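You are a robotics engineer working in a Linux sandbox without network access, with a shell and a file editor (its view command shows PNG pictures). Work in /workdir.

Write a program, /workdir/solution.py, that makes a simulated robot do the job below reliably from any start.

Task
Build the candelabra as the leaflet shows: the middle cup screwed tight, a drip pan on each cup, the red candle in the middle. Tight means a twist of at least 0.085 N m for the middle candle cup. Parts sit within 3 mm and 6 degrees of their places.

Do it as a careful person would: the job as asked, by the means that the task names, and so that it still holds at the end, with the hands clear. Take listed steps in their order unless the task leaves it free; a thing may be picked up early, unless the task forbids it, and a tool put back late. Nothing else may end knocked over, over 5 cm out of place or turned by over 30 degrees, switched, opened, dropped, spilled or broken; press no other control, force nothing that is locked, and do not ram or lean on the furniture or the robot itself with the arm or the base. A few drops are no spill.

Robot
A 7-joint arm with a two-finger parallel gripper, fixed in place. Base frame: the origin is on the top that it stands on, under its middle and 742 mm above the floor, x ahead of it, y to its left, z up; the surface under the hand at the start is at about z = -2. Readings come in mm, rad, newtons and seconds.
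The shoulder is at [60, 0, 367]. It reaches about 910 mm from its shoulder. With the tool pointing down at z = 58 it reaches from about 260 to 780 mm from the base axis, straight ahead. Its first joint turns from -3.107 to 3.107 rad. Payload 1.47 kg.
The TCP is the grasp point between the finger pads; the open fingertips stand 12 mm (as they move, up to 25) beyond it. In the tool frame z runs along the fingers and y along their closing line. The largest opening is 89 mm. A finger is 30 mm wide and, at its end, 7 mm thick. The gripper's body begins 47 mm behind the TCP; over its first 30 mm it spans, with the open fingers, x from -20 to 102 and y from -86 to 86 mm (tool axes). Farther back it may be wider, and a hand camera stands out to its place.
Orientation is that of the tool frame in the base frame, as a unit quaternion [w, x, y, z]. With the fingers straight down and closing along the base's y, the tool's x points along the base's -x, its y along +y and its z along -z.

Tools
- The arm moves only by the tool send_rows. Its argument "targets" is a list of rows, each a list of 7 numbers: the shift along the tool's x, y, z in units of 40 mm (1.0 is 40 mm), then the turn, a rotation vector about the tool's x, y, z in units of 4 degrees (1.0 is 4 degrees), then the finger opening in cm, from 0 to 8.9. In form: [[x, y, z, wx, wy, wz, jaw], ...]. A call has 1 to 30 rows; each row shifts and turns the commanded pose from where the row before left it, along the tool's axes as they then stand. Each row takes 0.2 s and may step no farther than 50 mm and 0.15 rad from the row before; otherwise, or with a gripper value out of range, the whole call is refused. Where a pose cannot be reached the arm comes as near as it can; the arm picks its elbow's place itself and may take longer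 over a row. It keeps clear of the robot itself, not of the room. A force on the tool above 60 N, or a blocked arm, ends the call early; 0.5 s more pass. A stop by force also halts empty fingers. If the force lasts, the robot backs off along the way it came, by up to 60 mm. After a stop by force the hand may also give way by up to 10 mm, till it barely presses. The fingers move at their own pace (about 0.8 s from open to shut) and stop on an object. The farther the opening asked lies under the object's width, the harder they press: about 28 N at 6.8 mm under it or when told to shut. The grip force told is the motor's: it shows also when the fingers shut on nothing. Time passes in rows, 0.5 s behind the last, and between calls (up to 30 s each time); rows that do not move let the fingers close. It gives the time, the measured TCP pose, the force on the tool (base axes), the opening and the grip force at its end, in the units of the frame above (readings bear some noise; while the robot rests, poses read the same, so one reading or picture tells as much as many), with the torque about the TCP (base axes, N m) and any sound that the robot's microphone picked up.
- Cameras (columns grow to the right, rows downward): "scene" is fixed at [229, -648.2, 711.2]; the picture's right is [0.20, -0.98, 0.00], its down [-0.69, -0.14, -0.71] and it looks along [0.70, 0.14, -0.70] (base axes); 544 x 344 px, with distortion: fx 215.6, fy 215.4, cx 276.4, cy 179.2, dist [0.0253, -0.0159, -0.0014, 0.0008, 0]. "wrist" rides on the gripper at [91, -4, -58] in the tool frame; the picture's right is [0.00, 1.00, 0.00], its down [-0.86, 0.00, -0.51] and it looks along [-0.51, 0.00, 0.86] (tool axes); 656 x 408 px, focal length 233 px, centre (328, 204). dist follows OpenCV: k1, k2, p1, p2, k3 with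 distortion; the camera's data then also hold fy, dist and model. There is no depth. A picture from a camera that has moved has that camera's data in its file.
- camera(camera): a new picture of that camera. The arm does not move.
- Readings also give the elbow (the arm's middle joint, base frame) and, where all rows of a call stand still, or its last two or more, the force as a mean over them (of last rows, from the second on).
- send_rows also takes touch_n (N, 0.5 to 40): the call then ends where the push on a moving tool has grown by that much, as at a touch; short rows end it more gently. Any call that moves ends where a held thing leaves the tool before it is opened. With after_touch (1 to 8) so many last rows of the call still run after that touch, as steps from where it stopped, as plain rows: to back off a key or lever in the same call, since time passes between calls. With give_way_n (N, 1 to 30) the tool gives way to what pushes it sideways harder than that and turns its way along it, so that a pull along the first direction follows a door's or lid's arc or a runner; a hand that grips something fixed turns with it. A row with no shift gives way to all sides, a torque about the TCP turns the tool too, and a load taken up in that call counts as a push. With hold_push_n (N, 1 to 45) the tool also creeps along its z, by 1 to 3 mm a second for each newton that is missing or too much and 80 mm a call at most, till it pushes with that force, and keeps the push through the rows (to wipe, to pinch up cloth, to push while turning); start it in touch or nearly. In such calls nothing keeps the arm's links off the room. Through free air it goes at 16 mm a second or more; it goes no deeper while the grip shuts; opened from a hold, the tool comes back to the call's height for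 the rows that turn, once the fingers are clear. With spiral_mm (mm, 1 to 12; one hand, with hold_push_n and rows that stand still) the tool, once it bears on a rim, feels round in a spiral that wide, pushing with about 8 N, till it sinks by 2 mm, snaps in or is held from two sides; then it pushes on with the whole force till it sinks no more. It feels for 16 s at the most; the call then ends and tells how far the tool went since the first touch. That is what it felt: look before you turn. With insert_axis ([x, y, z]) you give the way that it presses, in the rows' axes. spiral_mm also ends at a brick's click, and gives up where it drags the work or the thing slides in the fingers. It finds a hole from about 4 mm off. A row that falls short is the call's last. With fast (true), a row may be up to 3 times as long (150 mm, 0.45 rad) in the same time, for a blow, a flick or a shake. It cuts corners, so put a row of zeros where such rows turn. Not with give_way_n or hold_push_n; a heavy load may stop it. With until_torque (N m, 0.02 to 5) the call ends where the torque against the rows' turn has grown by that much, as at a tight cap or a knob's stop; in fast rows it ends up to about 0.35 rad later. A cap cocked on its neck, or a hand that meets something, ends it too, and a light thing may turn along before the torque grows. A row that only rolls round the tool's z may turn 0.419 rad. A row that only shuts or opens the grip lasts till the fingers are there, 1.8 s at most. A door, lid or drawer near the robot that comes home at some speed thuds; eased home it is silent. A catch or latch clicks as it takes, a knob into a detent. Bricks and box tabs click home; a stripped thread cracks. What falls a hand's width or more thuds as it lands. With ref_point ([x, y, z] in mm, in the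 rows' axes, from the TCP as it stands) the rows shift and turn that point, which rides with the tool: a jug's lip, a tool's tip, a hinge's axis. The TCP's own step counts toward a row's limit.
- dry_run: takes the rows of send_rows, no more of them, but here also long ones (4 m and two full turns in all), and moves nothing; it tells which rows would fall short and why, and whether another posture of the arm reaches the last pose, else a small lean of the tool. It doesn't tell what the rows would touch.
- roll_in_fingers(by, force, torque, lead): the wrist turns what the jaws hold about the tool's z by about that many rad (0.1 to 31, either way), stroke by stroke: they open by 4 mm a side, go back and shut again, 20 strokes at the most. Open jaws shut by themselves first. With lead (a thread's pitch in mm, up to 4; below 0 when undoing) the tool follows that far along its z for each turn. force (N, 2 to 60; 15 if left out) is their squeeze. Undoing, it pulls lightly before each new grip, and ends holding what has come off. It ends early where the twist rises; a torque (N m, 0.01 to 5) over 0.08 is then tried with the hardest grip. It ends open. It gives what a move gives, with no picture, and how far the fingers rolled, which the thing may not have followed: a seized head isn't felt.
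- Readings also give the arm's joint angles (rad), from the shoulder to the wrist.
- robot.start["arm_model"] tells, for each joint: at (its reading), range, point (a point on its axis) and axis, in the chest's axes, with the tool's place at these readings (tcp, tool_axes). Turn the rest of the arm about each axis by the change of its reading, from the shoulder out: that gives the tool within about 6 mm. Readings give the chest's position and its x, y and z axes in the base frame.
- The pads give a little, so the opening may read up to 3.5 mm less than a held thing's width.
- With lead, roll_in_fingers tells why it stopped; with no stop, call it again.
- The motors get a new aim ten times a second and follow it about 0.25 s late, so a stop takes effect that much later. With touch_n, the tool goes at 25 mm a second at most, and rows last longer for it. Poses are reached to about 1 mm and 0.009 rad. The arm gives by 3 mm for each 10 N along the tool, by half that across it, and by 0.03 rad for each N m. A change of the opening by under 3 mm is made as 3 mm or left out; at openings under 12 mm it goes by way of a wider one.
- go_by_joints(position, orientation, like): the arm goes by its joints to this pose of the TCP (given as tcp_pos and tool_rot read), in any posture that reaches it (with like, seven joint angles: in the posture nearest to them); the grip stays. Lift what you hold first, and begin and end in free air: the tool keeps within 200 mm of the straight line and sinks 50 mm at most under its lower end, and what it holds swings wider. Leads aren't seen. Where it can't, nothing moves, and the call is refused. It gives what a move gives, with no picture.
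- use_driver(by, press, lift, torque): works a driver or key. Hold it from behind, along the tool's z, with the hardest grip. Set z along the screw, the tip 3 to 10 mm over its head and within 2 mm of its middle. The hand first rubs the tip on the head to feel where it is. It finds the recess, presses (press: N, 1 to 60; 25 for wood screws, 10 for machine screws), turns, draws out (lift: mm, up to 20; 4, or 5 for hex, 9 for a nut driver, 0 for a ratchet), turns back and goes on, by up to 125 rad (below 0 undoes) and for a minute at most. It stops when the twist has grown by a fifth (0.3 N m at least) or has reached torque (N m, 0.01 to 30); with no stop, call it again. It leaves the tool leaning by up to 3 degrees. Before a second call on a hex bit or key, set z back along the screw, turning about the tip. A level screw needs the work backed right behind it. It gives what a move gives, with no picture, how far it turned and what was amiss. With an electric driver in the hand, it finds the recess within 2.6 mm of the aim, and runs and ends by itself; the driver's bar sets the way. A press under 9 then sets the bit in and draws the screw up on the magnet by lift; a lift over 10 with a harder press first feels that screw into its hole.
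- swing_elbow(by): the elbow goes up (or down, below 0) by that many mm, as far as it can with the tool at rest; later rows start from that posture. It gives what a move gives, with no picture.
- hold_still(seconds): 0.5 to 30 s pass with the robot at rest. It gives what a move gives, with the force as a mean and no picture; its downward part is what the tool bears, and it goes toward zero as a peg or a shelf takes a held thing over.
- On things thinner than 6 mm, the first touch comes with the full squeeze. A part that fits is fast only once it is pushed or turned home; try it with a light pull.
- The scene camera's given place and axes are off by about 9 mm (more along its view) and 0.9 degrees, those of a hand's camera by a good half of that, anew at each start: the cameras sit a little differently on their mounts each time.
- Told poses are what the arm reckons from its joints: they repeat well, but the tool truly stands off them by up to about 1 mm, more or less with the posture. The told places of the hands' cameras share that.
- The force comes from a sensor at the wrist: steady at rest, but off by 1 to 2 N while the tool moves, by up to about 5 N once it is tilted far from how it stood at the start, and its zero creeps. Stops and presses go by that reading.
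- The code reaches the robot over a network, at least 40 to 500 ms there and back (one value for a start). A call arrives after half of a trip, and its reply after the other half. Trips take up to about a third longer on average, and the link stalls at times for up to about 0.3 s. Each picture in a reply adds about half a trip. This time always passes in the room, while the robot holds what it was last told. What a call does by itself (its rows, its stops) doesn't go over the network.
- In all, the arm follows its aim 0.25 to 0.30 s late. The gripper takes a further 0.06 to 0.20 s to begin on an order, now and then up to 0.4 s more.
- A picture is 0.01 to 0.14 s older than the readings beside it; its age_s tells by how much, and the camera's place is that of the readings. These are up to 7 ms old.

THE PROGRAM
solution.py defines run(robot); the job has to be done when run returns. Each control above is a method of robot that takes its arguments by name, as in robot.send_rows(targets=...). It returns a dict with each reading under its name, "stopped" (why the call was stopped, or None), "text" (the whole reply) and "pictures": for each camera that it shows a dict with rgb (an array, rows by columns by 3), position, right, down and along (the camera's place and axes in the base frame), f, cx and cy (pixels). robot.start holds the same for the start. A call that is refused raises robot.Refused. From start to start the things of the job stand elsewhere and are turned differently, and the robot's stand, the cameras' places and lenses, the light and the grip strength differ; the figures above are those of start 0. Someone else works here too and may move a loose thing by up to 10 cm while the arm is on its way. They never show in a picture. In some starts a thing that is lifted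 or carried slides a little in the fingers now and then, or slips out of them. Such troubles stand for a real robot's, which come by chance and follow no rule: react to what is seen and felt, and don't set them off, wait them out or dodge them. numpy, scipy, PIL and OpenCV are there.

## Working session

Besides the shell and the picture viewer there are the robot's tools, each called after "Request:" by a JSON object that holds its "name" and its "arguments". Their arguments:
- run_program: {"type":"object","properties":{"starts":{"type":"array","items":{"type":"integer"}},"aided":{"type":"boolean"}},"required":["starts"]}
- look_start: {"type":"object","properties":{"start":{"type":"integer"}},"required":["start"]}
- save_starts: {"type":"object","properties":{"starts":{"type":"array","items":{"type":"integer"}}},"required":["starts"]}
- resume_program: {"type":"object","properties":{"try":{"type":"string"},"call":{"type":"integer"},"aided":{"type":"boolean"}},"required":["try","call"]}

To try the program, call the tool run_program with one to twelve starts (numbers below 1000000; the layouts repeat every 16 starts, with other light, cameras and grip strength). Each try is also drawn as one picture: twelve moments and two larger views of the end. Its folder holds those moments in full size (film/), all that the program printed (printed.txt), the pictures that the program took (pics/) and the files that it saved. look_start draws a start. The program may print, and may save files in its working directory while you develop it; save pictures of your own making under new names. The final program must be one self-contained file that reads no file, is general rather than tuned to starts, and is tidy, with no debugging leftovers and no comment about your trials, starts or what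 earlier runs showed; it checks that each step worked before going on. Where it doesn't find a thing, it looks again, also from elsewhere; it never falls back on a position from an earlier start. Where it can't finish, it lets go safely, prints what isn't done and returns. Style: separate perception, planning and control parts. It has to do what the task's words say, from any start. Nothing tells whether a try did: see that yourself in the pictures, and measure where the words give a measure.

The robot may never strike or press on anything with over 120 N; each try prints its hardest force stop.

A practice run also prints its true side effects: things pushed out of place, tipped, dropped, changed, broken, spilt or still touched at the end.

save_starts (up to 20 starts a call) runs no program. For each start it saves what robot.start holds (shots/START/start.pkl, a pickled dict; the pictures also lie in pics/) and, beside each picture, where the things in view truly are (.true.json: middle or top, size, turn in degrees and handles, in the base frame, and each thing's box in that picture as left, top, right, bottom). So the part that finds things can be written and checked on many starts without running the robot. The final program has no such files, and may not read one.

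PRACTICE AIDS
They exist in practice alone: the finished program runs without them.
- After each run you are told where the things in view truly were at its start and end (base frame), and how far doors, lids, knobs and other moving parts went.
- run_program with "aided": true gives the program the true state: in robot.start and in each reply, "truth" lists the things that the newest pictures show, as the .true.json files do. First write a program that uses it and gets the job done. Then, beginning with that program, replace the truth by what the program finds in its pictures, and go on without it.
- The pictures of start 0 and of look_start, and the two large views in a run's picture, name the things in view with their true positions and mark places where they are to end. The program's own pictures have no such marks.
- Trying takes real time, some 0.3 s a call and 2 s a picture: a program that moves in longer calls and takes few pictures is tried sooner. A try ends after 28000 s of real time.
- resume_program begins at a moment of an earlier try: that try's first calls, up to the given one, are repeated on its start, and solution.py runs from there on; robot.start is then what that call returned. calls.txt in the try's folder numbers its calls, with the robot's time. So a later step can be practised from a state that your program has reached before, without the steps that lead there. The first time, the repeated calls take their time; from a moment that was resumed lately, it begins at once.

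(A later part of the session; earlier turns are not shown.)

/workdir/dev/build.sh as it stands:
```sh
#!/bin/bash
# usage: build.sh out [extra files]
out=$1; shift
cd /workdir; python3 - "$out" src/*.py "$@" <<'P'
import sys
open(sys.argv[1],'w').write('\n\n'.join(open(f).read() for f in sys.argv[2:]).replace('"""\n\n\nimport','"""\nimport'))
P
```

Request:
{"name": "run_program", "arguments": {"starts": [55,57,58,65,91,98], "aided": true}}

```text
start 55: the program ran to its end; ended at 2542 s after 1352 calls; force stops 0; side effects: none; picture: runs/047_start55/film.png
truly, at the start (base frame, mm): candelabra foot middle [389.0, 87.0, 61.0], turned -34.0 degrees; wooden column middle [568.0, -151.0, 14.0], turned 153.0 degrees; brass hub middle [545.0, -8.0, 7.0], turned -34.0 degrees; candle arm middle [351.0, -19.0, 24.0], turned 138.0 degrees; candle arm middle [367.0, -374.0, 24.0], turned -113.0 degrees; candle arm middle [187.0, -156.0, 24.0], turned -23.0 degrees; candle arm middle [291.0, -117.0, 33.0], turned -129.0 degrees; flanged wooden collar middle [589.0, -94.0, 7.0], turned -115.0 degrees; drip pan middle [684.0, 1.0, 0.0], turned 3.0 degrees; green candle middle [567.0, 245.0, 52.0], turned 150.0 degrees; drip pan middle [793.0, 182.0, 0.0], turned 13.0 degrees; green candle middle [608.0, 265.0, 52.0], turned -54.0 degrees; drip pan middle [762.0, 291.0, 0.0], turned -125.0 degrees; green candle middle [649.0, 285.0, 52.0], turned -45.0 degrees; drip pan middle [625.0, 144.0, 0.0], turned -162.0 degrees; green candle middle [485.0, 205.0, 52.0], turned -107.0 degrees
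truly, at the end (base frame, mm): candelabra foot middle [390.0, 89.0, 61.0], turned -19.0 degrees; wooden column middle [390.0, 89.0, 29.0], turned -162.0 degrees; brass hub middle [390.0, 89.0, 65.0], turned -19.0 degrees; candle arm middle [333.0, 108.0, 80.0], turned 161.0 degrees; candle arm middle [447.0, 69.0, 83.0], turned -19.0 degrees; candle arm middle [371.0, 32.0, 81.0], turned -109.0 degrees; flanged wooden collar middle [390.0, 89.0, 102.0], turned -123.0 degrees; drip pan middle [478.0, 58.0, 115.0], turned 44.0 degrees; green candle middle [477.0, 57.0, 149.0], turned 120.0 degrees; drip pan middle [360.0, 0.0, 112.0], turned -81.0 degrees; green candle middle [358.0, -1.0, 145.0], turned -88.0 degrees; drip pan middle [301.0, 118.0, 112.0], turned -120.0 degrees; green candle middle [300.0, 118.0, 145.0], turned -103.0 degrees; drip pan middle [391.0, 88.0, 156.0], turned -125.0 degrees; green candle middle [419.0, 176.0, 149.0], turned -101.0 degrees; drip pan middle [420.0, 176.0, 115.0], turned 13.0 degrees
TURN 6 45 [33.   0.  17.6] [([390.0, 87.0, 61.0], -34.0, 0)] [([389.0, 89.0, 61.0], 3.0, 0)]  503
TURN 8 -45 [33.   0.  17.6] [([389.0, 89.0, 61.0], -16.0, 0)] [([389.0, 88.0, 61.0], -53.0, 0)]  706
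TURN 13 45 [33.   0.  17.6] [([389.0, 88.0, 61.0], -53.0, 0)] [([390.0, 89.0, 61.0], -19.0, 0)]  991
no turn 16 0
The candelabra is built, and each part was seen to sit in its place.

start 57: the program ran to its end; ended at 2679 s after 1403 calls; force stops 0; side effects: none; picture: runs/047_start57/film.png
truly, at the start (base frame, mm): candelabra foot middle [461.0, 29.0, 57.0], turned 135.0 degrees; wooden column middle [586.0, -40.0, 13.0], turned 14.0 degrees; brass hub middle [653.0, 129.0, 6.0], turned -68.0 degrees; candle arm middle [755.0, 35.0, 22.0], turned 177.0 degrees; candle arm middle [751.0, -140.0, 3.0], turned 73.0 degrees; candle arm middle [596.0, -234.0, 22.0], turned -34.0 degrees; candle arm middle [433.0, -115.0, 22.0], turned 179.0 degrees; flanged wooden collar middle [703.0, 62.0, 7.0], turned 37.0 degrees; drip pan middle [415.0, 256.0, 0.0], turned -18.0 degrees; green candle middle [242.0, 146.0, 49.0], turned 55.0 degrees; drip pan middle [379.0, 309.0, 0.0], turned 158.0 degrees; green candle middle [205.0, 168.0, 49.0], turned -38.0 degrees; drip pan middle [288.0, 357.0, 0.0], turned -80.0 degrees; green candle middle [168.0, 191.0, 49.0], turned 13.0 degrees; drip pan middle [393.0, 181.0, 0.0], turned -113.0 degrees; green candle middle [279.0, 123.0, 49.0], turned -42.0 degrees
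truly, at the end (base frame, mm): candelabra foot middle [460.0, 28.0, 57.0], turned 111.0 degrees; wooden column middle [460.0, 28.0, 27.0], turned 117.0 degrees; brass hub middle [460.0, 28.0, 61.0], turned -69.0 degrees; candle arm middle [440.0, 81.0, 78.0], turned 111.0 degrees; candle arm middle [408.0, 7.0, 78.0], turned -159.0 degrees; candle arm middle [481.0, -25.0, 76.0], turned -69.0 degrees; candle arm middle [513.0, 48.0, 76.0], turned 21.0 degrees; flanged wooden collar middle [460.0, 28.0, 96.0], turned -34.0 degrees; drip pan middle [429.0, 109.0, 109.0], turned -33.0 degrees; green candle middle [430.0, 109.0, 140.0], turned 8.0 degrees; drip pan middle [494.0, -54.0, 105.0], turned 106.0 degrees; green candle middle [380.0, -5.0, 140.0], turned -22.0 degrees; drip pan middle [380.0, -5.0, 108.0], turned -174.0 degrees; green candle middle [494.0, -55.0, 136.0], turned -42.0 degrees; drip pan middle [460.0, 28.0, 147.0], turned -94.0 degrees; green candle middle [544.0, 59.0, 137.0], turned 159.0 degrees
TURN 6 45 [33.   0.  17.6] [([460.0, 28.0, 57.0], 135.0, 0)] [([459.0, 28.0, 57.0], 173.0, 0)]  559
Trying again: the middle cup was moved.
TURN 8 -45 [33.   0.  17.6] [([458.0, 28.0, 57.0], 147.0, 0)] [([460.0, 28.0, 57.0], 111.0, 0)]  857
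no turn 13 0
no turn 16 0
The candelabra is built, and each part was seen to sit in its place.

start 58: the program ran to its end; ended at 2973 s after 1733 calls; force stops 0; side effects: none; picture: runs/047_start58/film.png
truly, at the start (base frame, mm): candelabra foot middle [473.0, 346.0, 62.0], turned -158.0 degrees; wooden column middle [478.0, 219.0, 14.0], turned 153.0 degrees; brass hub middle [310.0, 408.0, 7.0], turned 62.0 degrees; candle arm middle [669.0, 525.0, 2.0], turned -79.0 degrees; candle arm middle [736.0, 187.0, 24.0], turned -164.0 degrees; candle arm middle [578.0, 499.0, 24.0], turned -33.0 degrees; candle arm middle [609.0, 164.0, 2.0], turned 125.0 degrees; flanged wooden collar middle [359.0, 516.0, 7.0], turned 8.0 degrees; drip pan middle [243.0, 500.0, 0.0], turned -2.0 degrees; green candle middle [152.0, 278.0, 53.0], turned 169.0 degrees; drip pan middle [216.0, 398.0, 0.0], turned -150.0 degrees; green candle middle [106.0, 274.0, 53.0], turned 116.0 degrees; drip pan middle [56.0, 449.0, 0.0], turned -28.0 degrees; green candle middle [59.0, 270.0, 53.0], turned 113.0 degrees; drip pan middle [398.0, 220.0, 0.0], turned -35.0 degrees; green candle middle [246.0, 287.0, 53.0], turned 67.0 degrees
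truly, at the end (base frame, mm): candelabra foot middle [467.0, 351.0, 62.0], turned -175.0 degrees; wooden column middle [467.0, 351.0, 30.0], turned 44.0 degrees; brass hub middle [467.0, 351.0, 66.0], turned 5.0 degrees; candle arm middle [529.0, 356.0, 82.0], turned 5.0 degrees; candle arm middle [473.0, 290.0, 84.0], turned -85.0 degrees; candle arm middle [463.0, 412.0, 82.0], turned 95.0 degrees; candle arm middle [406.0, 346.0, 85.0], turned -175.0 degrees; flanged wooden collar middle [467.0, 351.0, 105.0], turned -59.0 degrees; drip pan middle [374.0, 343.0, 118.0], turned -26.0 degrees; green candle middle [462.0, 448.0, 148.0], turned 148.0 degrees; drip pan middle [564.0, 360.0, 114.0], turned 143.0 degrees; green candle middle [374.0, 344.0, 152.0], turned 101.0 degrees; drip pan middle [477.0, 256.0, 118.0], turned -84.0 degrees; green candle middle [477.0, 257.0, 152.0], turned 56.0 degrees; drip pan middle [467.0, 350.0, 159.0], turned 24.0 degrees; green candle middle [565.0, 360.0, 148.0], turned 75.0 degrees
TURN 6 45 [33.   0.  17.6] [([473.0, 346.0, 62.0], -158.0, 0)] [([470.0, 349.0, 62.0], -127.0, 0)]  606
TURN 8 -45 [33.   0.  17.6] [([469.0, 351.0, 62.0], -141.0, 0)] [([467.0, 351.0, 62.0], -175.0, 0)]  816
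Trying again: the drip pan on the first arm does not sit in its place.
Trying again: the drip pan on the first arm does not sit in its place.
Trying again: the drip pan on the first arm does not sit in its place.
Trying again: the arm was moved.
Trying again: the drip pan on the fourth arm does not sit in its place.
Trying again: the green candle on the second arm does not sit in its place.
no turn 16 0
The candelabra is built, and each part was seen to sit in its place.

start 65: the program ran to its end; ended at 2626 s after 1317 calls; force stops 0; side effects: none; picture: runs/047_start65/film.png
truly, at the start (base frame, mm): candelabra foot middle [508.0, -61.0, 59.0], turned 134.0 degrees; wooden column middle [368.0, 47.0, 14.0], turned 4.0 degrees; brass hub middle [595.0, 63.0, 8.0], turned 71.0 degrees; candle arm middle [682.0, -73.0, 24.0], turned -131.0 degrees; candle arm middle [499.0, -286.0, 24.0], turned -22.0 degrees; candle arm middle [711.0, -348.0, 24.0], turned -117.0 degrees; candle arm middle [580.0, -369.0, 24.0], turned -63.0 degrees; flanged wooden collar middle [831.0, -250.0, 8.0], turned 12.0 degrees; drip pan middle [527.0, 163.0, 1.0], turned -27.0 degrees; green candle middle [243.0, 114.0, 50.0], turned -51.0 degrees; drip pan middle [450.0, 217.0, 1.0], turned 161.0 degrees; green candle middle [269.0, 80.0, 50.0], turned 13.0 degrees; drip pan middle [395.0, 280.0, 1.0], turned 136.0 degrees; green candle middle [192.0, 183.0, 50.0], turned 76.0 degrees; drip pan middle [424.0, 79.0, 1.0], turned 67.0 degrees; green candle middle [294.0, 45.0, 50.0], turned -149.0 degrees
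truly, at the end (base frame, mm): candelabra foot middle [512.0, -60.0, 59.0], turned 64.0 degrees; wooden column middle [512.0, -60.0, 29.0], turned -76.0 degrees; brass hub middle [512.0, -60.0, 62.0], turned -26.0 degrees; candle arm middle [563.0, -85.0, 77.0], turned -26.0 degrees; candle arm middle [462.0, -35.0, 79.0], turned 154.0 degrees; candle arm middle [487.0, -111.0, 77.0], turned -116.0 degrees; candle arm middle [538.0, -9.0, 79.0], turned 64.0 degrees; flanged wooden collar middle [512.0, -60.0, 97.0], turned 141.0 degrees; drip pan middle [435.0, -22.0, 110.0], turned -73.0 degrees; green candle middle [552.0, 17.0, 141.0], turned -33.0 degrees; drip pan middle [552.0, 18.0, 110.0], turned 135.0 degrees; green candle middle [434.0, -23.0, 141.0], turned -4.0 degrees; drip pan middle [475.0, -139.0, 106.0], turned 9.0 degrees; green candle middle [474.0, -141.0, 137.0], turned -38.0 degrees; drip pan middle [513.0, -59.0, 148.0], turned -20.0 degrees; green candle middle [592.0, -101.0, 137.0], turned 60.0 degrees
Trying again: the hand met something.
Trying again: the arm was stopped on its way.
TURN 6 45 [33.   0.  17.6] [([509.0, -61.0, 59.0], 133.0, 0)] [([513.0, -59.0, 59.0], 170.0, 0)]  489
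TURN 8 -45 [33.   0.  17.6] [([511.0, -59.0, 59.0], 100.0, 0)] [([512.0, -59.0, 59.0], 64.0, 0)]  709
Trying again: the arm was moved.
Trying again: the arm was moved.
The candelabra is built, and each part was seen to sit in its place.

start 91: the program ran to its end; ended at 3365 s after 1572 calls; force stops 0; side effects: none; picture: runs/047_start91/film.png
truly, at the start (base frame, mm): candelabra foot middle [455.0, -108.0, 68.0], turned -135.0 degrees; wooden column middle [624.0, -30.0, 20.0], turned 140.0 degrees; brass hub middle [558.0, 27.0, 14.0], turned 150.0 degrees; candle arm middle [717.0, -231.0, 33.0], turned 178.0 degrees; candle arm middle [824.0, -213.0, 30.0], turned 121.0 degrees; candle arm middle [681.0, -374.0, 30.0], turned -174.0 degrees; candle arm middle [540.0, -372.0, 30.0], turned 95.0 degrees; flanged wooden collar middle [499.0, -297.0, 14.0], turned 161.0 degrees; drip pan middle [413.0, 52.0, 7.0], turned -5.0 degrees; green candle middle [292.0, 25.0, 59.0], turned 105.0 degrees; drip pan middle [454.0, 219.0, 7.0], turned 124.0 degrees; green candle middle [236.0, 97.0, 59.0], turned 180.0 degrees; drip pan middle [389.0, 270.0, 7.0], turned -79.0 degrees; green candle middle [208.0, 133.0, 59.0], turned -37.0 degrees; drip pan middle [450.0, 136.0, 7.0], turned 20.0 degrees; green candle middle [319.0, -11.0, 59.0], turned -118.0 degrees
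truly, at the end (base frame, mm): candelabra foot middle [453.0, -104.0, 68.0], turned -139.0 degrees; wooden column middle [453.0, -104.0, 36.0], turned -118.0 degrees; brass hub middle [453.0, -104.0, 71.0], turned 131.0 degrees; candle arm middle [408.0, -142.0, 89.0], turned -139.0 degrees; candle arm middle [492.0, -149.0, 89.0], turned -49.0 degrees; candle arm middle [498.0, -64.0, 87.0], turned 41.0 degrees; candle arm middle [414.0, -58.0, 87.0], turned 131.0 degrees; flanged wooden collar middle [453.0, -103.0, 109.0], turned 95.0 degrees; drip pan middle [453.0, -104.0, 162.0], turned -46.0 degrees; green candle middle [392.0, -31.0, 151.0], turned 64.0 degrees; drip pan middle [393.0, -33.0, 118.0], turned 93.0 degrees; green candle middle [383.0, -162.0, 155.0], turned 160.0 degrees; drip pan middle [524.0, -42.0, 118.0], turned -121.0 degrees; green candle middle [524.0, -41.0, 151.0], turned -84.0 degrees; drip pan middle [513.0, -173.0, 121.0], turned -19.0 degrees; green candle middle [514.0, -172.0, 154.0], turned 59.0 degrees
Trying again: a part is not where it was.
TURN 6 45 [33.   0.  17.6] [([455.0, -108.0, 68.0], -135.0, 0)] [([456.0, -106.0, 68.0], -99.0, 0)]  543
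Trying again: the middle cup left the fingers.
TURN 8 -45 [33.   0.  17.6] [([455.0, -103.0, 68.0], -102.0, 0)] [([454.0, -104.0, 68.0], -139.0, 0)]  785
Trying again: the drip pan left the fingers.
Trying again: the drip pan on the fourth arm does not sit in its place.
TURN 13 45 [33.   0.  17.6] [([454.0, -104.0, 68.0], -139.0, 0)] [([450.0, -101.0, 68.0], -107.0, 0)]  1206
TURN 16 -45 [33.   0.  17.6] [([450.0, -101.0, 68.0], -107.0, 0)] [([453.0, -104.0, 68.0], -139.0, 0)]  1406
The candelabra is built, and each part was seen to sit in its place.

start 98: the program ran to its end; ended at 2843 s after 1648 calls; force stops 0; side effects: none; picture: runs/047_start98/film.png
truly, at the start (base frame, mm): candelabra foot middle [325.0, -273.0, 61.0], turned 176.0 degrees; wooden column middle [506.0, -549.0, 17.0], turned 15.0 degrees; brass hub middle [520.0, -369.0, 10.0], turned -178.0 degrees; candle arm middle [213.0, -643.0, 23.0], turned 118.0 degrees; candle arm middle [320.0, -674.0, 26.0], turned -151.0 degrees; candle arm middle [521.0, -633.0, 6.0], turned 161.0 degrees; candle arm middle [242.0, -411.0, 26.0], turned 57.0 degrees; flanged wooden collar middle [458.0, -260.0, 11.0], turned 175.0 degrees; drip pan middle [523.0, -163.0, 4.0], turned -21.0 degrees; green candle middle [252.0, -96.0, 53.0], turned 178.0 degrees; drip pan middle [466.0, -46.0, 4.0], turned 121.0 degrees; green candle middle [251.0, 33.0, 53.0], turned -34.0 degrees; drip pan middle [483.0, 96.0, 4.0], turned -137.0 degrees; green candle middle [250.0, 76.0, 53.0], turned 45.0 degrees; drip pan middle [446.0, -182.0, 4.0], turned -102.0 degrees; green candle middle [252.0, -53.0, 53.0], turned -157.0 degrees
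truly, at the end (base frame, mm): candelabra foot middle [323.0, -278.0, 61.0], turned 58.0 degrees; wooden column middle [323.0, -278.0, 31.0], turned 17.0 degrees; brass hub middle [323.0, -278.0, 65.0], turned 58.0 degrees; candle arm middle [353.0, -230.0, 82.0], turned 58.0 degrees; candle arm middle [275.0, -249.0, 82.0], turned 148.0 degrees; candle arm middle [371.0, -308.0, 79.0], turned -32.0 degrees; candle arm middle [293.0, -326.0, 79.0], turned -122.0 degrees; flanged wooden collar middle [323.0, -278.0, 100.0], turned -2.0 degrees; drip pan middle [398.0, -326.0, 108.0], turned -47.0 degrees; green candle middle [369.0, -205.0, 143.0], turned 124.0 degrees; drip pan middle [249.0, -233.0, 112.0], turned 126.0 degrees; green candle middle [277.0, -355.0, 139.0], turned -57.0 degrees; drip pan middle [277.0, -352.0, 108.0], turned -152.0 degrees; green candle middle [398.0, -326.0, 139.0], turned -24.0 degrees; drip pan middle [323.0, -278.0, 150.0], turned -111.0 degrees; green candle middle [249.0, -234.0, 143.0], turned -144.0 degrees
TURN 6 45 [33.   0.  17.6] [([322.0, -276.0, 61.0], 175.0, 0)] [([320.0, -276.0, 61.0], -147.0, 0)]  571
TURN 8 -45 [33.   0.  17.6] [([321.0, -276.0, 61.0], 58.0, 0)] [([321.0, -277.0, 61.0], 20.0, 0)]  822
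Trying again: the drip pan on the first arm does not sit in its place.
Trying again: the drip pan on the first arm does not sit in its place.
Trying again: the drip pan on the first arm does not sit in its place.
TURN 13 45 [33.   0.  17.6] [([321.0, -278.0, 61.0], 20.0, 0)] [([322.0, -277.0, 61.0], 58.0, 0)]  1345
no turn 16 0
The candelabra is built, and each part was seen to sit in its place.
```

```bash
cd /workdir && dev/build.sh solution.py; L=runs/047_start98/log.txt; a=$(grep -n "roll " $L | head -1 | cut -d: -f1); b=$(grep -n "\] screw" $L | head -1 | cut -d: -f1); sed -n "$((a-2)),$((b))p" $L | sed -e 's/send n=[0-9]* sum=\[[^]]*\]//' | grep -v "^[a-z]" | cut -c1-260
```

```text
[746] view 157
[746] follow_work [[v157]] -> True <foot [ 321.71 -276.92   61.19] s=0.964 tilt=0.0 yaw=123.1 | candelabra foot err=[-0.29  0.08  0.19] tilt=0 yaw=-147.0> 
[747]     roll {'by': 15, 'force': 20, 'torque': 0.10625000000000001, 'lead': 0.9635334485488428} t=1319 p=[ 321.8 -275.5  155.2] F=[-0.7  0.1  0. ] w=41.2 Tz=-0.03  {'fingers rolled': 14.992, 'strokes': 6} clock: 1318.9
[748]       t=1320 p=[ 321.8 -275.5  155.2] F=[-0.5  0.2  0. ] w=41.2 Tz=-0.02   
[749]       t=1326 p=[ 321.5 -275.9  154.9] F=[-0.3 -0.1 -0.4] w=41.2 Tz=-0.02   
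[750]     roll {'by': 15, 'force': 20, 'torque': 0.10625000000000001, 'lead': 0.9635334485488428} t=1378 p=[ 320.4 -276.2  152.6] F=[-0.3 -0.2 -0.4] w=40.4 Tz=-0.02  {'fingers rolled': 14.992, 'strokes': 6} clock: 1378.2
[751]       t=1380 p=[ 320.4 -276.2  152.6] F=[-0.5 -0.1 -0.2] w=43.6 Tz=-0.02   
[752]       t=1384 p=[ 320.2 -276.2  152.3] F=[ 0.  -0.2 -0.2] w=43.6 Tz=-0.02   
[753]     roll {'by': 15, 'force': 20, 'torque': 0.10625000000000001, 'lead': 0.9635334485488428} t=1448 p=[ 320.8 -276.1  151.1] F=[-0.3 -0.2 -0.6] w=40.8 Tz=-0.02 the twist at the wrist rose to the torque asked for {'fingers rolled': 14.364, 'strokes': 7} cl
[754]       t=1450 p=[ 320.8 -276.   151.1] F=[-0.4 -0.2 -0.4] w=44.0 Tz=-0.02   
[755]     hold  t=1451 p=[ 320.8 -276.   151. ] F=[-0.4 -0.2 -0.5] w=44.0 Tz=-0.01   
[756]       t=1452 p=[ 320.8 -276.   151.1] F=[-0.3 -0.2 -0.5] w=26.8 Tz=-0.02   
[757]       t=1453 p=[ 320.8 -276.   151.1] F=[-0.7 -0.1 -0.3] w=26.8 Tz=0.04   
[758]       t=1454 p=[ 320.8 -276.   151.1] F=[-0.7 -0.4 -0.3] w=26.8 Tz=0.12   
[759]       t=1455 p=[ 320.9 -276.   151.1] F=[-0.4 -0.2 -0.2] w=26.8 Tz=0.1   
[760]       t=1455 p=[ 320.9 -275.9  151.1] F=[-0.5 -0.2 -0.3] w=26.8 Tz=0.12   
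[761]       t=1456 p=[ 320.9 -275.9  151.1] F=[-0.5 -0.6 -0.5] w=26.8 Tz=0.1   
[762]       t=1457 p=[ 320.9 -275.9  151.1] F=[-0.6 -0.5 -0.3] w=26.8 Tz=0.13   
[763]       t=1458 p=[ 320.9 -275.8  151.1] F=[-0.4 -0.7 -0.1] w=26.8 Tz=0.12   
[764]       t=1459 p=[ 320.9 -275.8  151.1] F=[-0.5 -0.3 -0.2] w=26.8 Tz=0.1   
[765]       t=1460 p=[ 320.9 -275.7  151.1] F=[-0.6 -0.2 -0.1] w=26.8 Tz=0.1   
[766]       t=1460 p=[ 320.9 -275.7  151.1] F=[-0.6 -0.3 -0.3] w=26.8 Tz=0.12   
[767]       t=1461 p=[ 320.9 -275.7  151.1] F=[-0.6 -0.2 -0.3] w=26.8 Tz=0.11   
[768]       t=1462 p=[ 320.8 -275.6  151.1] F=[-0.7 -0.2 -0.5] w=26.8 Tz=0.11   
[769]       t=1463 p=[ 320.8 -275.6  151.1] F=[-0.7 -0.3 -0.4] w=26.8 Tz=0.12   
[770]       t=1464 p=[ 321.1 -275.7  151. ] F=[-0.8 -0.1 -0.3] w=26.8 Tz=0.12   
[771]       t=1464 p=[ 320.8 -276.2  151. ] F=[-0.5 -0.4 -0.5] w=26.8 Tz=0.1   
[772]       t=1465 p=[ 320.8 -276.1  151. ] F=[-0.6  0.  -0.3] w=26.8 Tz=0.09   
[773]       t=1466 p=[ 320.8 -276.1  151. ] F=[-0.4 -0.1 -0.4] w=26.8 Tz=0.1   
[774]       t=1467 p=[ 320.8 -276.   151. ] F=[-0.3 -0.5 -0.1] w=26.8 Tz=0.1   
[775]       t=1468 p=[ 320.8 -276.   151. ] F=[-0.7 -0.4  0. ] w=26.8 Tz=0.11   
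[776]       t=1469 p=[ 320.8 -276.   150.9] F=[-0.5 -0.5 -0.2] w=42.8 Tz=-0.03   
[776] tighten  -> True  
[777]     hold  t=1470 p=[ 320.8 -276.   150.9] F=[-0.6 -0.4 -0.4] w=42.8 Tz=-0.03   
[778] view 158
[778] follow_work [[v158]] -> False <foot [ 321.71 -276.92   61.19] s=0.964 tilt=0.0 yaw=123.1 | candelabra foot err=[ 0.71 -0.92  0.19] tilt=0 yaw=58.0> 
[778] SEAT middle cup 1 share=0.89 misfit=0.51 off=[0.51 0.72 0.85] deg=0.3 
[778] screw  -> None  
```

```bash
cd /workdir && for s in 58 98 91; do echo == $s; grep -E "SEAT (drip|green)|SETBACK|\] insert" runs/047_start$s/log.txt | awk '/drip pan/{f=1} f' | sed -e 's/drip pan on the //; s/green candle on the /G /; s/| [a-z ]*err=/e=/; s/ yaw=.*//; s/  */ /g' | grep -B2 SETBACK | cut -c1-150; done
```

```text
== 58
[990] SEAT first arm 3 share=0.82 misfit=1.22 off=[ 0.28 -1.61 -2.43] deg=0.9 e=[ 0.29 -0.78 0.07] tilt=2
[993] SEAT first arm 4 share=0.83 misfit=1.28 off=[ 0.53 -1.85 -2.4 ] deg=1.1 e=[ 0.26 -0.8 0.03] tilt=2
[993] confirm SETBACK the first arm does not sit in its place
--
[1080] SEAT first arm 3 share=0.83 misfit=1.24 off=[ 0.74 -1.11 -2.67] deg=0.9 
[1083] SEAT first arm 4 share=0.83 misfit=1.39 off=[ 0.99 -1.64 -2.73] deg=1.3 
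[1083] confirm SETBACK the first arm does not sit in its place
--
[1126] SEAT first arm 3 share=0.85 misfit=1.29 off=[ 0.98 -1.14 -2.72] deg=0.9 
[1129] SEAT first arm 4 share=0.84 misfit=1.34 off=[ 1.15 -1.3 -2.71] deg=1.1 
[1129] confirm SETBACK the first arm does not sit in its place
--
[1216] SEAT first arm 3 share=0.86 misfit=1.19 off=[ 0.98 -0.91 -2.54] deg=1.0 
[1219] SEAT first arm 4 share=0.85 misfit=1.21 off=[ 1.29 -0.72 -2.51] deg=1.2 
[1219] confirm SETBACK the first arm does not sit in its place
--
[1315] SEAT fourth arm 3 share=0.85 misfit=1.46 off=[ 2.08 0.1 -2.82] deg=0.7 e=[-0.09 0.12 0.48] tilt=2
[1318] SEAT fourth arm 4 share=0.84 misfit=1.36 off=[ 1.87 -0.19 -2.67] deg=0.8 e=[-0.16 0.03 0.58] tilt=2
[1318] confirm SETBACK the fourth arm does not sit in its place
--
[1489] SEAT G second arm 3 share=0.84 misfit=1.17 off=[-2.43 -0.51 1.33] deg=1.9 e=[ 0.11 -0.4 0.39] tilt=1
[1492] SEAT G second arm 4 share=0.83 misfit=1.31 off=[-2.82 -0.16 1.4 ] deg=1.7 e=[ 0.37 -0.48 0.47] tilt=1
[1492] confirm SETBACK the G second arm does not sit in its place
== 98
[988] SEAT first arm 3 share=0.89 misfit=1.31 off=[ 1.55 -0.23 -2.72] deg=0.4 e=[ 0.18 -0.97 0.58] tilt=2
[991] SEAT first arm 4 share=0.86 misfit=1.36 off=[ 1.75 -0.93 -2.59] deg=0.6 e=[ 0.2 -1.05 0.62] tilt=2
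[991] confirm SETBACK the first arm does not sit in its place
--
[1036] SEAT first arm 3 share=0.87 misfit=1.36 off=[ 1.84 -0.12 -2.68] deg=0.2 e=[-0.56 -1.08 0.42] tilt=3
[1039] SEAT first arm 4 share=0.85 misfit=1.57 off=[ 2.45 -1.25 -2.58] deg=0.3 e=[-0.55 -1.12 0.43] tilt=3
[1039] confirm SETBACK the first arm does not sit in its place
--
[1129] SEAT first arm 3 share=0.86 misfit=1.25 off=[ 1.88 -0.18 -2.32] deg=0.4 e=[-0.09 -0.23 0.61] tilt=2
[1132] SEAT first arm 4 share=0.85 misfit=1.41 off=[ 2.39 -0.77 -2.27] deg=0.5 e=[-0.14 -0.19 0.57] tilt=2
[1132] confirm SETBACK the first arm does not sit in its place
--
[1178] SEAT first arm 3 share=0.86 misfit=1.24 off=[ 1.89 0.36 -2.26] deg=0.6 e=[ 0.04 -1.12 0.54] tilt=2
[1181] SEAT first arm 4 share=0.84 misfit=1.36 off=[ 2.42 -0.35 -2.16] deg=0.3 e=[ 0.04 -1.12 0.54] tilt=2
[1181] confirm SETBACK the first arm does not sit in its place
--
[1278] SEAT first arm 3 share=0.86 misfit=1.13 off=[ 1.5 0.17 -2.26] deg=0.1 e=[-0.04 -0.57 0.43] tilt=2
[1281] SEAT first arm 4 share=0.84 misfit=1.20 off=[ 1.9 -0.41 -2.13] deg=0.1 e=[-0.01 -0.63 0.47] tilt=2
[1281] confirm SETBACK the first arm does not sit in its place
== 91
[942] insert -> True 
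[950] SEAT second arm 2 share=0.81 misfit=0.47 off=[ 0.17 0.08 -0.34] deg=2.3 
[972] grasp SETBACK the drip pan left the fingers
[972] fetch SETBACK the drip pan left the fingers
--
[1091] SEAT fourth arm 3 share=0.77 misfit=1.32 off=[ 1.43 1.18 -2.56] deg=1.1 e=[ 0.26 -0.24 -0.14] tilt=2
[1094] SEAT fourth arm 4 share=0.79 misfit=1.28 off=[ 1.62 0.89 -2.46] deg=1.1 e=[ 0.3 -0.25 -0.13] tilt=2
[1094] confirm SETBACK the fourth arm does not sit in its place
--
[1139] SEAT fourth arm 3 share=0.73 misfit=1.24 off=[ 1.47 0.8 -2.47] deg=1.0 e=[-0.06 -0.12 -0.24] tilt=2
[1142] SEAT fourth arm 4 share=0.76 misfit=1.25 off=[ 1.73 0.65 -2.35] deg=0.7 e=[-0.01 -0.09 -0.2 ] tilt=2
[1142] confirm SETBACK the fourth arm does not sit in its place
```

```bash
cd /workdir && for s in 58 98 91 65; do echo == $s; grep -E "measure_work|SEAT [a-z]* arm 6" runs/047_start$s/log.txt | sed -e 's/\[\[.*\]\] -> None//; s/| [a-z ]*err=/e=/; s/  */ /g' | cut -c1-140; done
```

```text
== 58
[66] measure_work <foot [472.67 345.44 62.22] s=1.054 tilt=0.0 yaw=23.8 e=[-0.33 -0.56 0.22] tilt=0 yaw=-158.0> 
[546] SEAT fourth arm 6 share=0.81 misfit=0.26 off=[-0.28 -0.42 0.39] deg=1.2 e=[-0.24 -0.9 1.02] tilt=2 yaw=22.0
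[546] SEAT first arm 6 share=0.77 misfit=0.34 off=[-0.7 0.41 -0.13] deg=1.4 e=[-0.62 -0.37 0.69] tilt=2 yaw=112.0
[546] SEAT second arm 6 share=0.80 misfit=0.37 off=[-0.33 0.79 -0.09] deg=1.8 e=[ 0.28 -0.49 0.62] tilt=1 yaw=-158.0
[546] measure_work <foot [472.75 345.64 62.22] s=1.054 tilt=0.0 yaw=22.5 e=[-0.25 -0.36 0.22] tilt=0 yaw=-158.0> cpu=2.5
[639] SEAT fourth arm 6 share=0.78 misfit=0.77 off=[-0.51 -0.88 1.54] deg=1.5 e=[-0.64 -1.23 0.56] tilt=1 yaw=58.0
[639] SEAT first arm 6 share=0.80 misfit=0.89 off=[-1.12 -0.55 1.74] deg=0.9 e=[ 0.18 -1.09 0.33] tilt=1 yaw=148.0
[639] SEAT second arm 6 share=0.78 misfit=0.62 off=[-0.31 -0.07 -0.7 ] deg=3.0 e=[-0.32 0.35 0.76] tilt=1 yaw=-122.0
[639] SEAT third arm 6 share=0.80 misfit=0.72 off=[ 0.16 -0.87 -1.49] deg=2.9 e=[-0.79 -0.16 0.42] tilt=1 yaw=-32.0
[639] measure_work <foot [469.49 348.84 62.22] s=1.054 tilt=0.0 yaw=58.2 e=[-0.51 -0.16 0.22] tilt=0 yaw=-127.0> cpu=3.3
[801] SEAT fourth arm 6 share=0.79 misfit=0.41 off=[-0.11 -0.98 -0.02] deg=1.8 e=[-0.14 -0.73 0.99] tilt=2 yaw=39.0
[801] SEAT first arm 6 share=0.80 misfit=0.73 off=[-0.75 -1.57 0.26] deg=1.0 e=[ 0.15 -0.79 0.81] tilt=2 yaw=129.0
[801] SEAT second arm 6 share=0.81 misfit=0.44 off=[-0.41 -0.97 0.09] deg=1.5 e=[-0.54 -0.02 0.52] tilt=1 yaw=-141.0
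[801] SEAT third arm 6 share=0.84 misfit=0.59 off=[-0.12 -1.22 -0.69] deg=2.0 e=[-0.38 -0.43 0.21] tilt=1 yaw=-51.0
[801] measure_work <foot [468.13 350.97 62.22] s=1.054 tilt=0.0 yaw=40.2 e=[-0.87 -0.03 0.22] tilt=0 yaw=-141.0> cpu=3.6
[853] SEAT fourth arm 6 share=0.77 misfit=1.04 off=[-0.03 -2.14 1.27] deg=0.9 e=[-0.54 -0.87 0.31] tilt=1 yaw=0.0
[853] SEAT first arm 6 share=0.78 misfit=1.10 off=[-0.86 -1.73 1.78] deg=0.9 e=[-0.1 -0.56 0.34] tilt=1 yaw=90.0
[853] SEAT second arm 6 share=0.80 misfit=0.66 off=[-0.86 -0.54 -1.21] deg=3.0 e=[-0.02 -0.51 0.22] tilt=1 yaw=-180.0
[853] SEAT third arm 6 share=0.81 misfit=0.79 off=[ 0.2 -1.23 -1.42] deg=3.1 e=[-0.8 -0.29 0.49] tilt=1 yaw=-90.0
[853] measure_work <foot [466.5 350.1 62.22] s=1.054 tilt=0.0 yaw=1.8 e=[-0.5 -0.9 0.22] tilt=0 yaw=-175.0> cpu=3.6
== 98
[56] measure_work <foot [ 324.74 -273.82 61.19] s=0.964 tilt=0.0 yaw=85.5 e=[-0.26 -0.82 0.19] tilt=0 yaw=176.0> 
[601] SEAT fourth arm 6 share=0.80 misfit=0.65 off=[-0.34 -1.22 0.91] deg=1.6 e=[ 0.26 -0.84 -0.06] tilt=1 yaw=37.0
[601] SEAT first arm 6 share=0.82 misfit=0.57 off=[-0.66 -0.24 1.17] deg=1.0 e=[ 0.35 -0.68 -0.02] tilt=1 yaw=127.0
[601] SEAT second arm 6 share=0.81 misfit=0.59 off=[ 0.05 -0.14 -1.06] deg=2.8 e=[ 0.25 -0.29 0.25] tilt=1 yaw=-143.0
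[601] SEAT third arm 6 share=0.81 misfit=0.62 off=[ 0.43 -0.67 -1.27] deg=2.7 e=[ 0.15 -0.48 0.26] tilt=1 yaw=-53.0
[601] measure_work <foot [ 320.13 -276.39 61.19] s=0.964 tilt=0.0 yaw=126.6 e=[ 0.13 -0.39 0.19] tilt=0 yaw=-147.0> cpu=3.5
[807] SEAT fourth arm 6 share=0.80 misfit=0.59 off=[-0.09 -1.41 -0.19] deg=1.7 e=[ 0.13 -0.7 0.84] tilt=2 yaw=-122.0
[807] SEAT first arm 6 share=0.83 misfit=0.55 off=[-0.73 -1.08 -0.21] deg=1.3 e=[-0.59 -0.56 0.59] tilt=2 yaw=-32.0
[807] SEAT second arm 6 share=0.80 misfit=0.39 off=[-0.27 -0.58 0.1 ] deg=1.9 e=[ 0.49 -1.29 0.39] tilt=1 yaw=58.0
[807] SEAT third arm 6 share=0.83 misfit=0.39 off=[ 0.39 -0.6 -0.62] deg=1.6 e=[-0.2 -0.51 -0.09] tilt=1 yaw=148.0
[807] measure_work <foot [ 321.03 -276.8 61.19] s=0.964 tilt=0.0 yaw=-31.8 e=[ 0.03 -0.8 0.19] tilt=0 yaw=58.0> cpu=3.8
[850] SEAT fourth arm 6 share=0.83 misfit=0.43 off=[-0.41 -0.86 0.37] deg=1.3 e=[-0.35 -0.28 0.39] tilt=2 yaw=-162.0
[850] SEAT first arm 6 share=0.82 misfit=0.94 off=[-0.59 -1.81 1.23] deg=0.3 e=[-0.14 -0.02 1. ] tilt=1 yaw=-74.0
[850] SEAT second arm 6 share=0.83 misfit=0.46 off=[-0.01 -0.45 -0.58] deg=2.2 e=[-0.33 -0.19 0.72] tilt=1 yaw=18.0
[850] SEAT third arm 6 share=0.80 misfit=0.51 off=[ 0.12 -0.7 -0.67] deg=2.4 e=[-0.07 -0.66 0.85] tilt=1 yaw=108.0
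[850] measure_work <foot [ 321.11 -278.12 61.19] s=0.964 tilt=0.0 yaw=-72.6 e=[ 0.11 -1.12 0.19] tilt=0 yaw=20.0> cpu=3.7
[1385] measure_work <foot [ 322.17 -277.13 61.19] s=0.964 tilt=0.0 yaw=-29.5 e=[ 0.17 -0.13 0.19] tilt=0 yaw=58.0> 
== 91
[60] measure_work <foot [ 454.6 -107.54 67.34] s=1.025 tilt=0.0 yaw=44.5 e=[-0.4 0.46 -0.66] tilt=0 yaw=-135.0> 
[579] SEAT second arm 6 share=0.82 misfit=0.41 off=[-0.12 0.14 -0.15] deg=2.0 e=[-0.52 -0.44 -0. ] tilt=1 yaw=-96.0
[579] SEAT first arm 6 share=0.84 misfit=0.47 off=[-0.49 -0.31 0.97] deg=0.7 e=[-0.32 -0.22 0.11] tilt=1 yaw=174.0
[579] SEAT third arm 6 share=0.83 misfit=0.46 off=[ 0.05 -0.12 -0.6 ] deg=2.2 e=[-0.57 -0.51 -0.1 ] tilt=1 yaw=-6.0
[579] SEAT fourth arm 6 share=0.80 misfit=0.43 off=[-0.23 -0.8 0.6 ] deg=1.4 e=[-0.01 0.37 0.1 ] tilt=1 yaw=84.0
[579] measure_work <foot [ 456.21 -105.92 67.34] s=1.025 tilt=0.0 yaw=83.8 e=[ 0.21 0.08 -0.66] tilt=0 yaw=-99.0> cpu=3.5
[770] SEAT second arm 6 share=0.81 misfit=0.42 off=[-0.61 0.57 0.58] deg=1.2 e=[ 0.22 -0.33 0.73] tilt=1 yaw=-102.0
[770] SEAT first arm 6 share=0.83 misfit=0.33 off=[-0.4 -0.02 0.01] deg=1.6 e=[ 0.13 -0.55 0.15] tilt=2 yaw=168.0
[770] SEAT third arm 6 share=0.82 misfit=0.40 off=[-0.08 0.95 0.06] deg=1.4 e=[ 0.01 -0.04 0.54] tilt=1 yaw=-12.0
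[770] SEAT fourth arm 6 share=0.83 misfit=0.41 off=[ 0.09 0.1 -0.32] deg=1.9 e=[ 0.01 -0.55 0.16] tilt=2 yaw=78.0
[770] measure_work <foot [ 454.75 -103.27 67.34] s=1.025 tilt=0.0 yaw=77.7 e=[-0.25 -0.27 -0.66] tilt=0 yaw=-102.0> cpu=3.9
[813] SEAT second arm 6 share=0.84 misfit=0.44 off=[-0.49 0.7 -0.01] deg=2.1 e=[0.17 0.14 0.14] tilt=1 yaw=-143.0
[813] SEAT first arm 6 share=0.78 misfit=0.68 off=[-0.9 -0.25 1.34] deg=0.9 e=[ 0.63 -0.15 0.48] tilt=1 yaw=127.0
[813] SEAT third arm 6 share=0.81 misfit=0.53 off=[ 0.17 0.14 -0.55] deg=2.6 e=[-0.42 -0.2 -0.05] tilt=1 yaw=-53.0
[813] SEAT fourth arm 6 share=0.80 misfit=0.46 off=[ 0.06 -0.68 0.86] deg=1.3 e=[0.36 0.37 0.35] tilt=1 yaw=37.0
[813] measure_work <foot [ 453.43 -103.68 67.34] s=1.025 tilt=0.0 yaw=37.1 e=[-0.57 0.32 -0.66] tilt=0 yaw=-139.0> cpu=3.9
[1250] measure_work <foot [ 449.49 -101.43 67.34] s=1.025 tilt=0.0 yaw=75.0 e=[-0.51 -0.43 -0.66] tilt=0 yaw=-107.0> 
[1451] measure_work <foot [ 452.76 -104. 67.34] s=1.025 tilt=0.0 yaw=37.4 e=[-0.24 -0. -0.66] tilt=0 yaw=-139.0> 
== 65
[62] measure_work <foot [508.84 -61.08 59.36] s=0.970 tilt=0.0 yaw=43.2 e=[ 0.84 -0.08 0.36] tilt=0 yaw=134.0> 
[521] SEAT fourth arm 6 share=0.82 misfit=0.51 off=[-0.68 -0.43 0.93] deg=1.2 e=[ 0.42 -0.02 1.5 ] tilt=1 yaw=84.0
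[521] SEAT second arm 6 share=0.84 misfit=0.59 off=[-0.12 -0.89 -1.02] deg=2.8 e=[0.03 0. 0.72] tilt=1 yaw=-96.0
[521] SEAT third arm 6 share=0.86 misfit=0.61 off=[-0.77 -0.72 1.01] deg=1.1 e=[0.1 0.04 1.49] tilt=1 yaw=-6.0
[521] SEAT first arm 6 share=0.83 misfit=0.60 off=[ 0.03 -0.36 -1.39] deg=2.8 e=[1.03 0.17 0.45] tilt=1 yaw=174.0
[521] measure_work <foot [513.39 -59.16 59.36] s=0.970 tilt=0.0 yaw=84.0 e=[ 0.39 -0.16 0.36] tilt=0 yaw=170.0> cpu=3.5
[694] SEAT fourth arm 6 share=0.83 misfit=0.56 off=[-0.36 -0.31 -0.69] deg=2.7 e=[0.31 0.37 0.89] tilt=2 yaw=-80.0
[694] SEAT second arm 6 share=0.85 misfit=0.80 off=[-0.25 -1.83 -0.5 ] deg=2.6 e=[ 0.79 -0.7 1.26] tilt=1 yaw=100.0
[694] SEAT third arm 6 share=0.85 misfit=0.91 off=[-0.87 -1. 1.75] deg=0.7 e=[ 0.38 -0.62 1.23] tilt=1 yaw=-170.0
[694] SEAT first arm 6 share=0.84 misfit=1.28 off=[ 0.22 -1.32 -2.77] deg=3.9 e=[ 0.4 -0.22 1.06] tilt=2 yaw=10.0
[694] measure_work <foot [511.27 -58.97 59.36] s=0.970 tilt=0.0 yaw=-78.8 e=[0.27 0.03 0.36] tilt=0 yaw=100.0> cpu=3.5
[741] SEAT fourth arm 6 share=0.86 misfit=0.35 off=[-0.41 -0.08 0.58] deg=1.7 e=[ 0.28 -0.6 1.16] tilt=1 yaw=-120.0
[741] SEAT second arm 6 share=0.85 misfit=0.71 off=[-0.18 -1.15 -1.23] deg=2.7 e=[0.79 0.09 0.51] tilt=1 yaw=60.0
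[741] SEAT third arm 6 share=0.82 misfit=0.47 off=[-0.4 -0.59 0.87] deg=0.6 e=[ 0.23 -0.43 0.34] tilt=1 yaw=150.0
[741] SEAT first arm 6 share=0.84 misfit=0.68 off=[ 0.1 -0.82 -1.41] deg=2.9 e=[ 0.12 -0.21 1.42] tilt=1 yaw=-30.0
[741] measure_work <foot [512.25 -59.26 59.36] s=0.970 tilt=0.0 yaw=-119.8 e=[ 0.25 -0.26 0.36] tilt=0 yaw=64.0> cpu=3.4
```

```bash
cd /workdir && sed -n 100,206p src/30_view.py
```

```text
def sample(image, pixels):
    """The image interpolated at any array of pixel positions."""
    flat = pixels.reshape(-1, 2).astype(np.float32)
    count = len(flat)
    flat = np.concatenate([flat, np.zeros((256 - count % 256, 2), np.float32)]).reshape(-1, 256, 2)
    values = cv2.remap(image, flat.clip(-9, 9999), None, cv2.INTER_LINEAR, borderMode=cv2.BORDER_REPLICATE)
    return values.reshape(-1, *image.shape[2:])[:count].reshape(pixels.shape[:-1] + image.shape[2:])


class Outline:
    """The edges of a body that one view should show."""

    def __init__(self, view, body, others, spacing=2.0):
        size = view.millimetres_per_pixel(body.middle)
        columns = body.edges(view.eye, max(spacing * size, body.radius / 40))
        keep = view.frames(view.project(columns[0]))
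        keep[keep] = ~view.hidden(columns[0][keep], [body])
        keep[keep] = ~view.hidden(columns[0][keep], [*others, *view.hand], -size)
        self.view = view
        self.points, tangents, outward, self.contour, self.colour = (c[keep] for c in columns)
        self.pixels = view.project(self.points)
        across = unit(view.project(self.points + 0.1 * tangents) - self.pixels)[:, ::-1] * [1, -1]
        outside = dot(across, view.project(self.points + 0.1 * outward) - self.pixels) > 0
        self.normals = np.where(outside[:, None], across, -across)

    def values(self):
        """How much each point counts: more on the contour, and less where several fall on one spot of the picture."""
        _, spot, crowd = np.unique(self.pixels // 3 @ [1, 1000], return_inverse=True, return_counts=True)
        return np.where(self.contour, 1.4, 0.56) / crowd[spot]

    def match(self, reach):
        """Looks across each edge for its like in the picture: offsets (pixels) and their weights."""
        steps = np.arange(-reach - 2, reach + 2.01, 0.5)
        pixels = self.pixels[:, None] + steps[:, None] * self.normals[:, None]
        profile = sample(self.view.image, pixels)
        contrast = norm(profile[:, 4:-2] - profile[:, 2:-4], axis=-1)
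        left, middle, right = contrast[:, :-2], contrast[:, 1:-1], contrast[:, 2:]
        strength = middle / np.sqrt(profile[:, 4:-4].mean(-1) + 20)
        fits = self.view.colour_at(pixels, self.colour[:, None])
        inner, outer = fits[:, :-8], fits[:, 8:]
        coloured = (self.contour & (self.colour != PLAIN))[:, None]
        likely = np.where(coloured, 0.15 + 0.15 * inner + 0.7 * np.maximum(inner - outer, 0), 0.5)
        peaks = (middle >= left) & (middle > right)
        score = peaks * strength * likely * np.exp(-0.5 * (steps[4:-4] / reach) ** 2)
        best = np.arange(len(score)), score.argmax(1)
        curve = np.minimum(left[best] - 2 * middle[best] + right[best], -1e-6)
        offsets = steps[4:-4][best[1]] + np.clip(0.25 * (left[best] - right[best]) / curve, -0.3, 0.3)
        return offsets, peaks[best] * ramp(strength[best], 0.4, 1.6) * likely[best]

    def slopes(self, pivot):
        """How the edges move across themselves with a shift, a turn about the pivot and a growth."""
        camera = self.view.camera[:3, :3]
        local = (self.points - self.view.eye) @ camera
        depthwise = -dot(self.normals, local[:, :2]) / local[:, 2]
        pull = (np.c_[self.normals, depthwise] * self.view.focal / local[:, 2:]) @ camera.T
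        levers = self.points - pivot
        return np.c_[pull, np.cross(levers, pull), dot(levers, pull)]


def leeway(position, rotation, scale=0.0, axes=np.eye(3)):
    """How far a fit may go: deviations in mm, in degrees (along and about the axes) and in scale."""
    spreads = np.r_[np.broadcast_to(position, 3), rad(np.broadcast_to(rotation, 3)), scale] + 1e-5
    basis = np.eye(7)
    basis[:3, :3] = basis[3:6, 3:6] = axes
    return basis @ np.diag(spreads ** -2.0) @ basis.T


EDGE_NOISE = 1.2


def fit(body, views, prior, others=(), reaches=(6, 3, 1.5), pivot=None):
    """Moves a body until its edges lie on the edges in the views."""
    pivot = body.middle if pivot is None else pivot
    total = np.zeros(7)
    for reach in reaches if views else ():
        outlines = [Outline(view, body, others) for view in views]
        slopes = np.vstack([o.slopes(pivot) for o in outlines])
        offsets, weights = joined([o.match(reach) for o in outlines])
        if reach > 3:
            weights = weights * np.concatenate([o.contour for o in outlines])
        step = np.zeros(7)
        for tolerance in np.geomspace(reach, max(reach / 4, 0.45), 8):
            trust = weights / (1 + ((offsets - slopes @ step) / tolerance) ** 2) ** 2 / EDGE_NOISE ** 2
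            weighted = slopes.T * trust
            step = np.linalg.solve(weighted @ slopes + prior, weighted @ offsets - prior @ total)
        total += step
        pose = shift(step[6] * (body.position - pivot)) @ body.pose
        body = Body(body.shape, shift(step[:3]) @ turned_about(pose, step[3:6], pivot), body.scale * (1 + step[6]))
        pivot = pivot + step[:3]
    return body


class Agreement:
    """How far the views bear out a body's edges, in place and in colour."""

    def __init__(self, body, views, others=(), tolerance=1.0, off_colour=0.2):
        self.borne = self.seen = 0.0
        for view in views:
            outline = Outline(view, body, others)
            offsets, weights = outline.match(2 * tolerance)
            inside = view.colour_at(outline.pixels - 2 * outline.normals, outline.colour)
            inside = np.where(outline.colour == PLAIN, 1, np.interp(inside, (0, 0.3), (off_colour, 1)))
            value = outline.values()
            self.borne += (value * inside * ramp(weights, 0, 0.2) * np.exp(-0.5 * (offsets / tolerance) ** 2)).sum()
            self.seen += value.sum()
        self.share = self.borne / (self.seen + 5)
        self.evidence = self.borne - 0.6 * self.seen
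```

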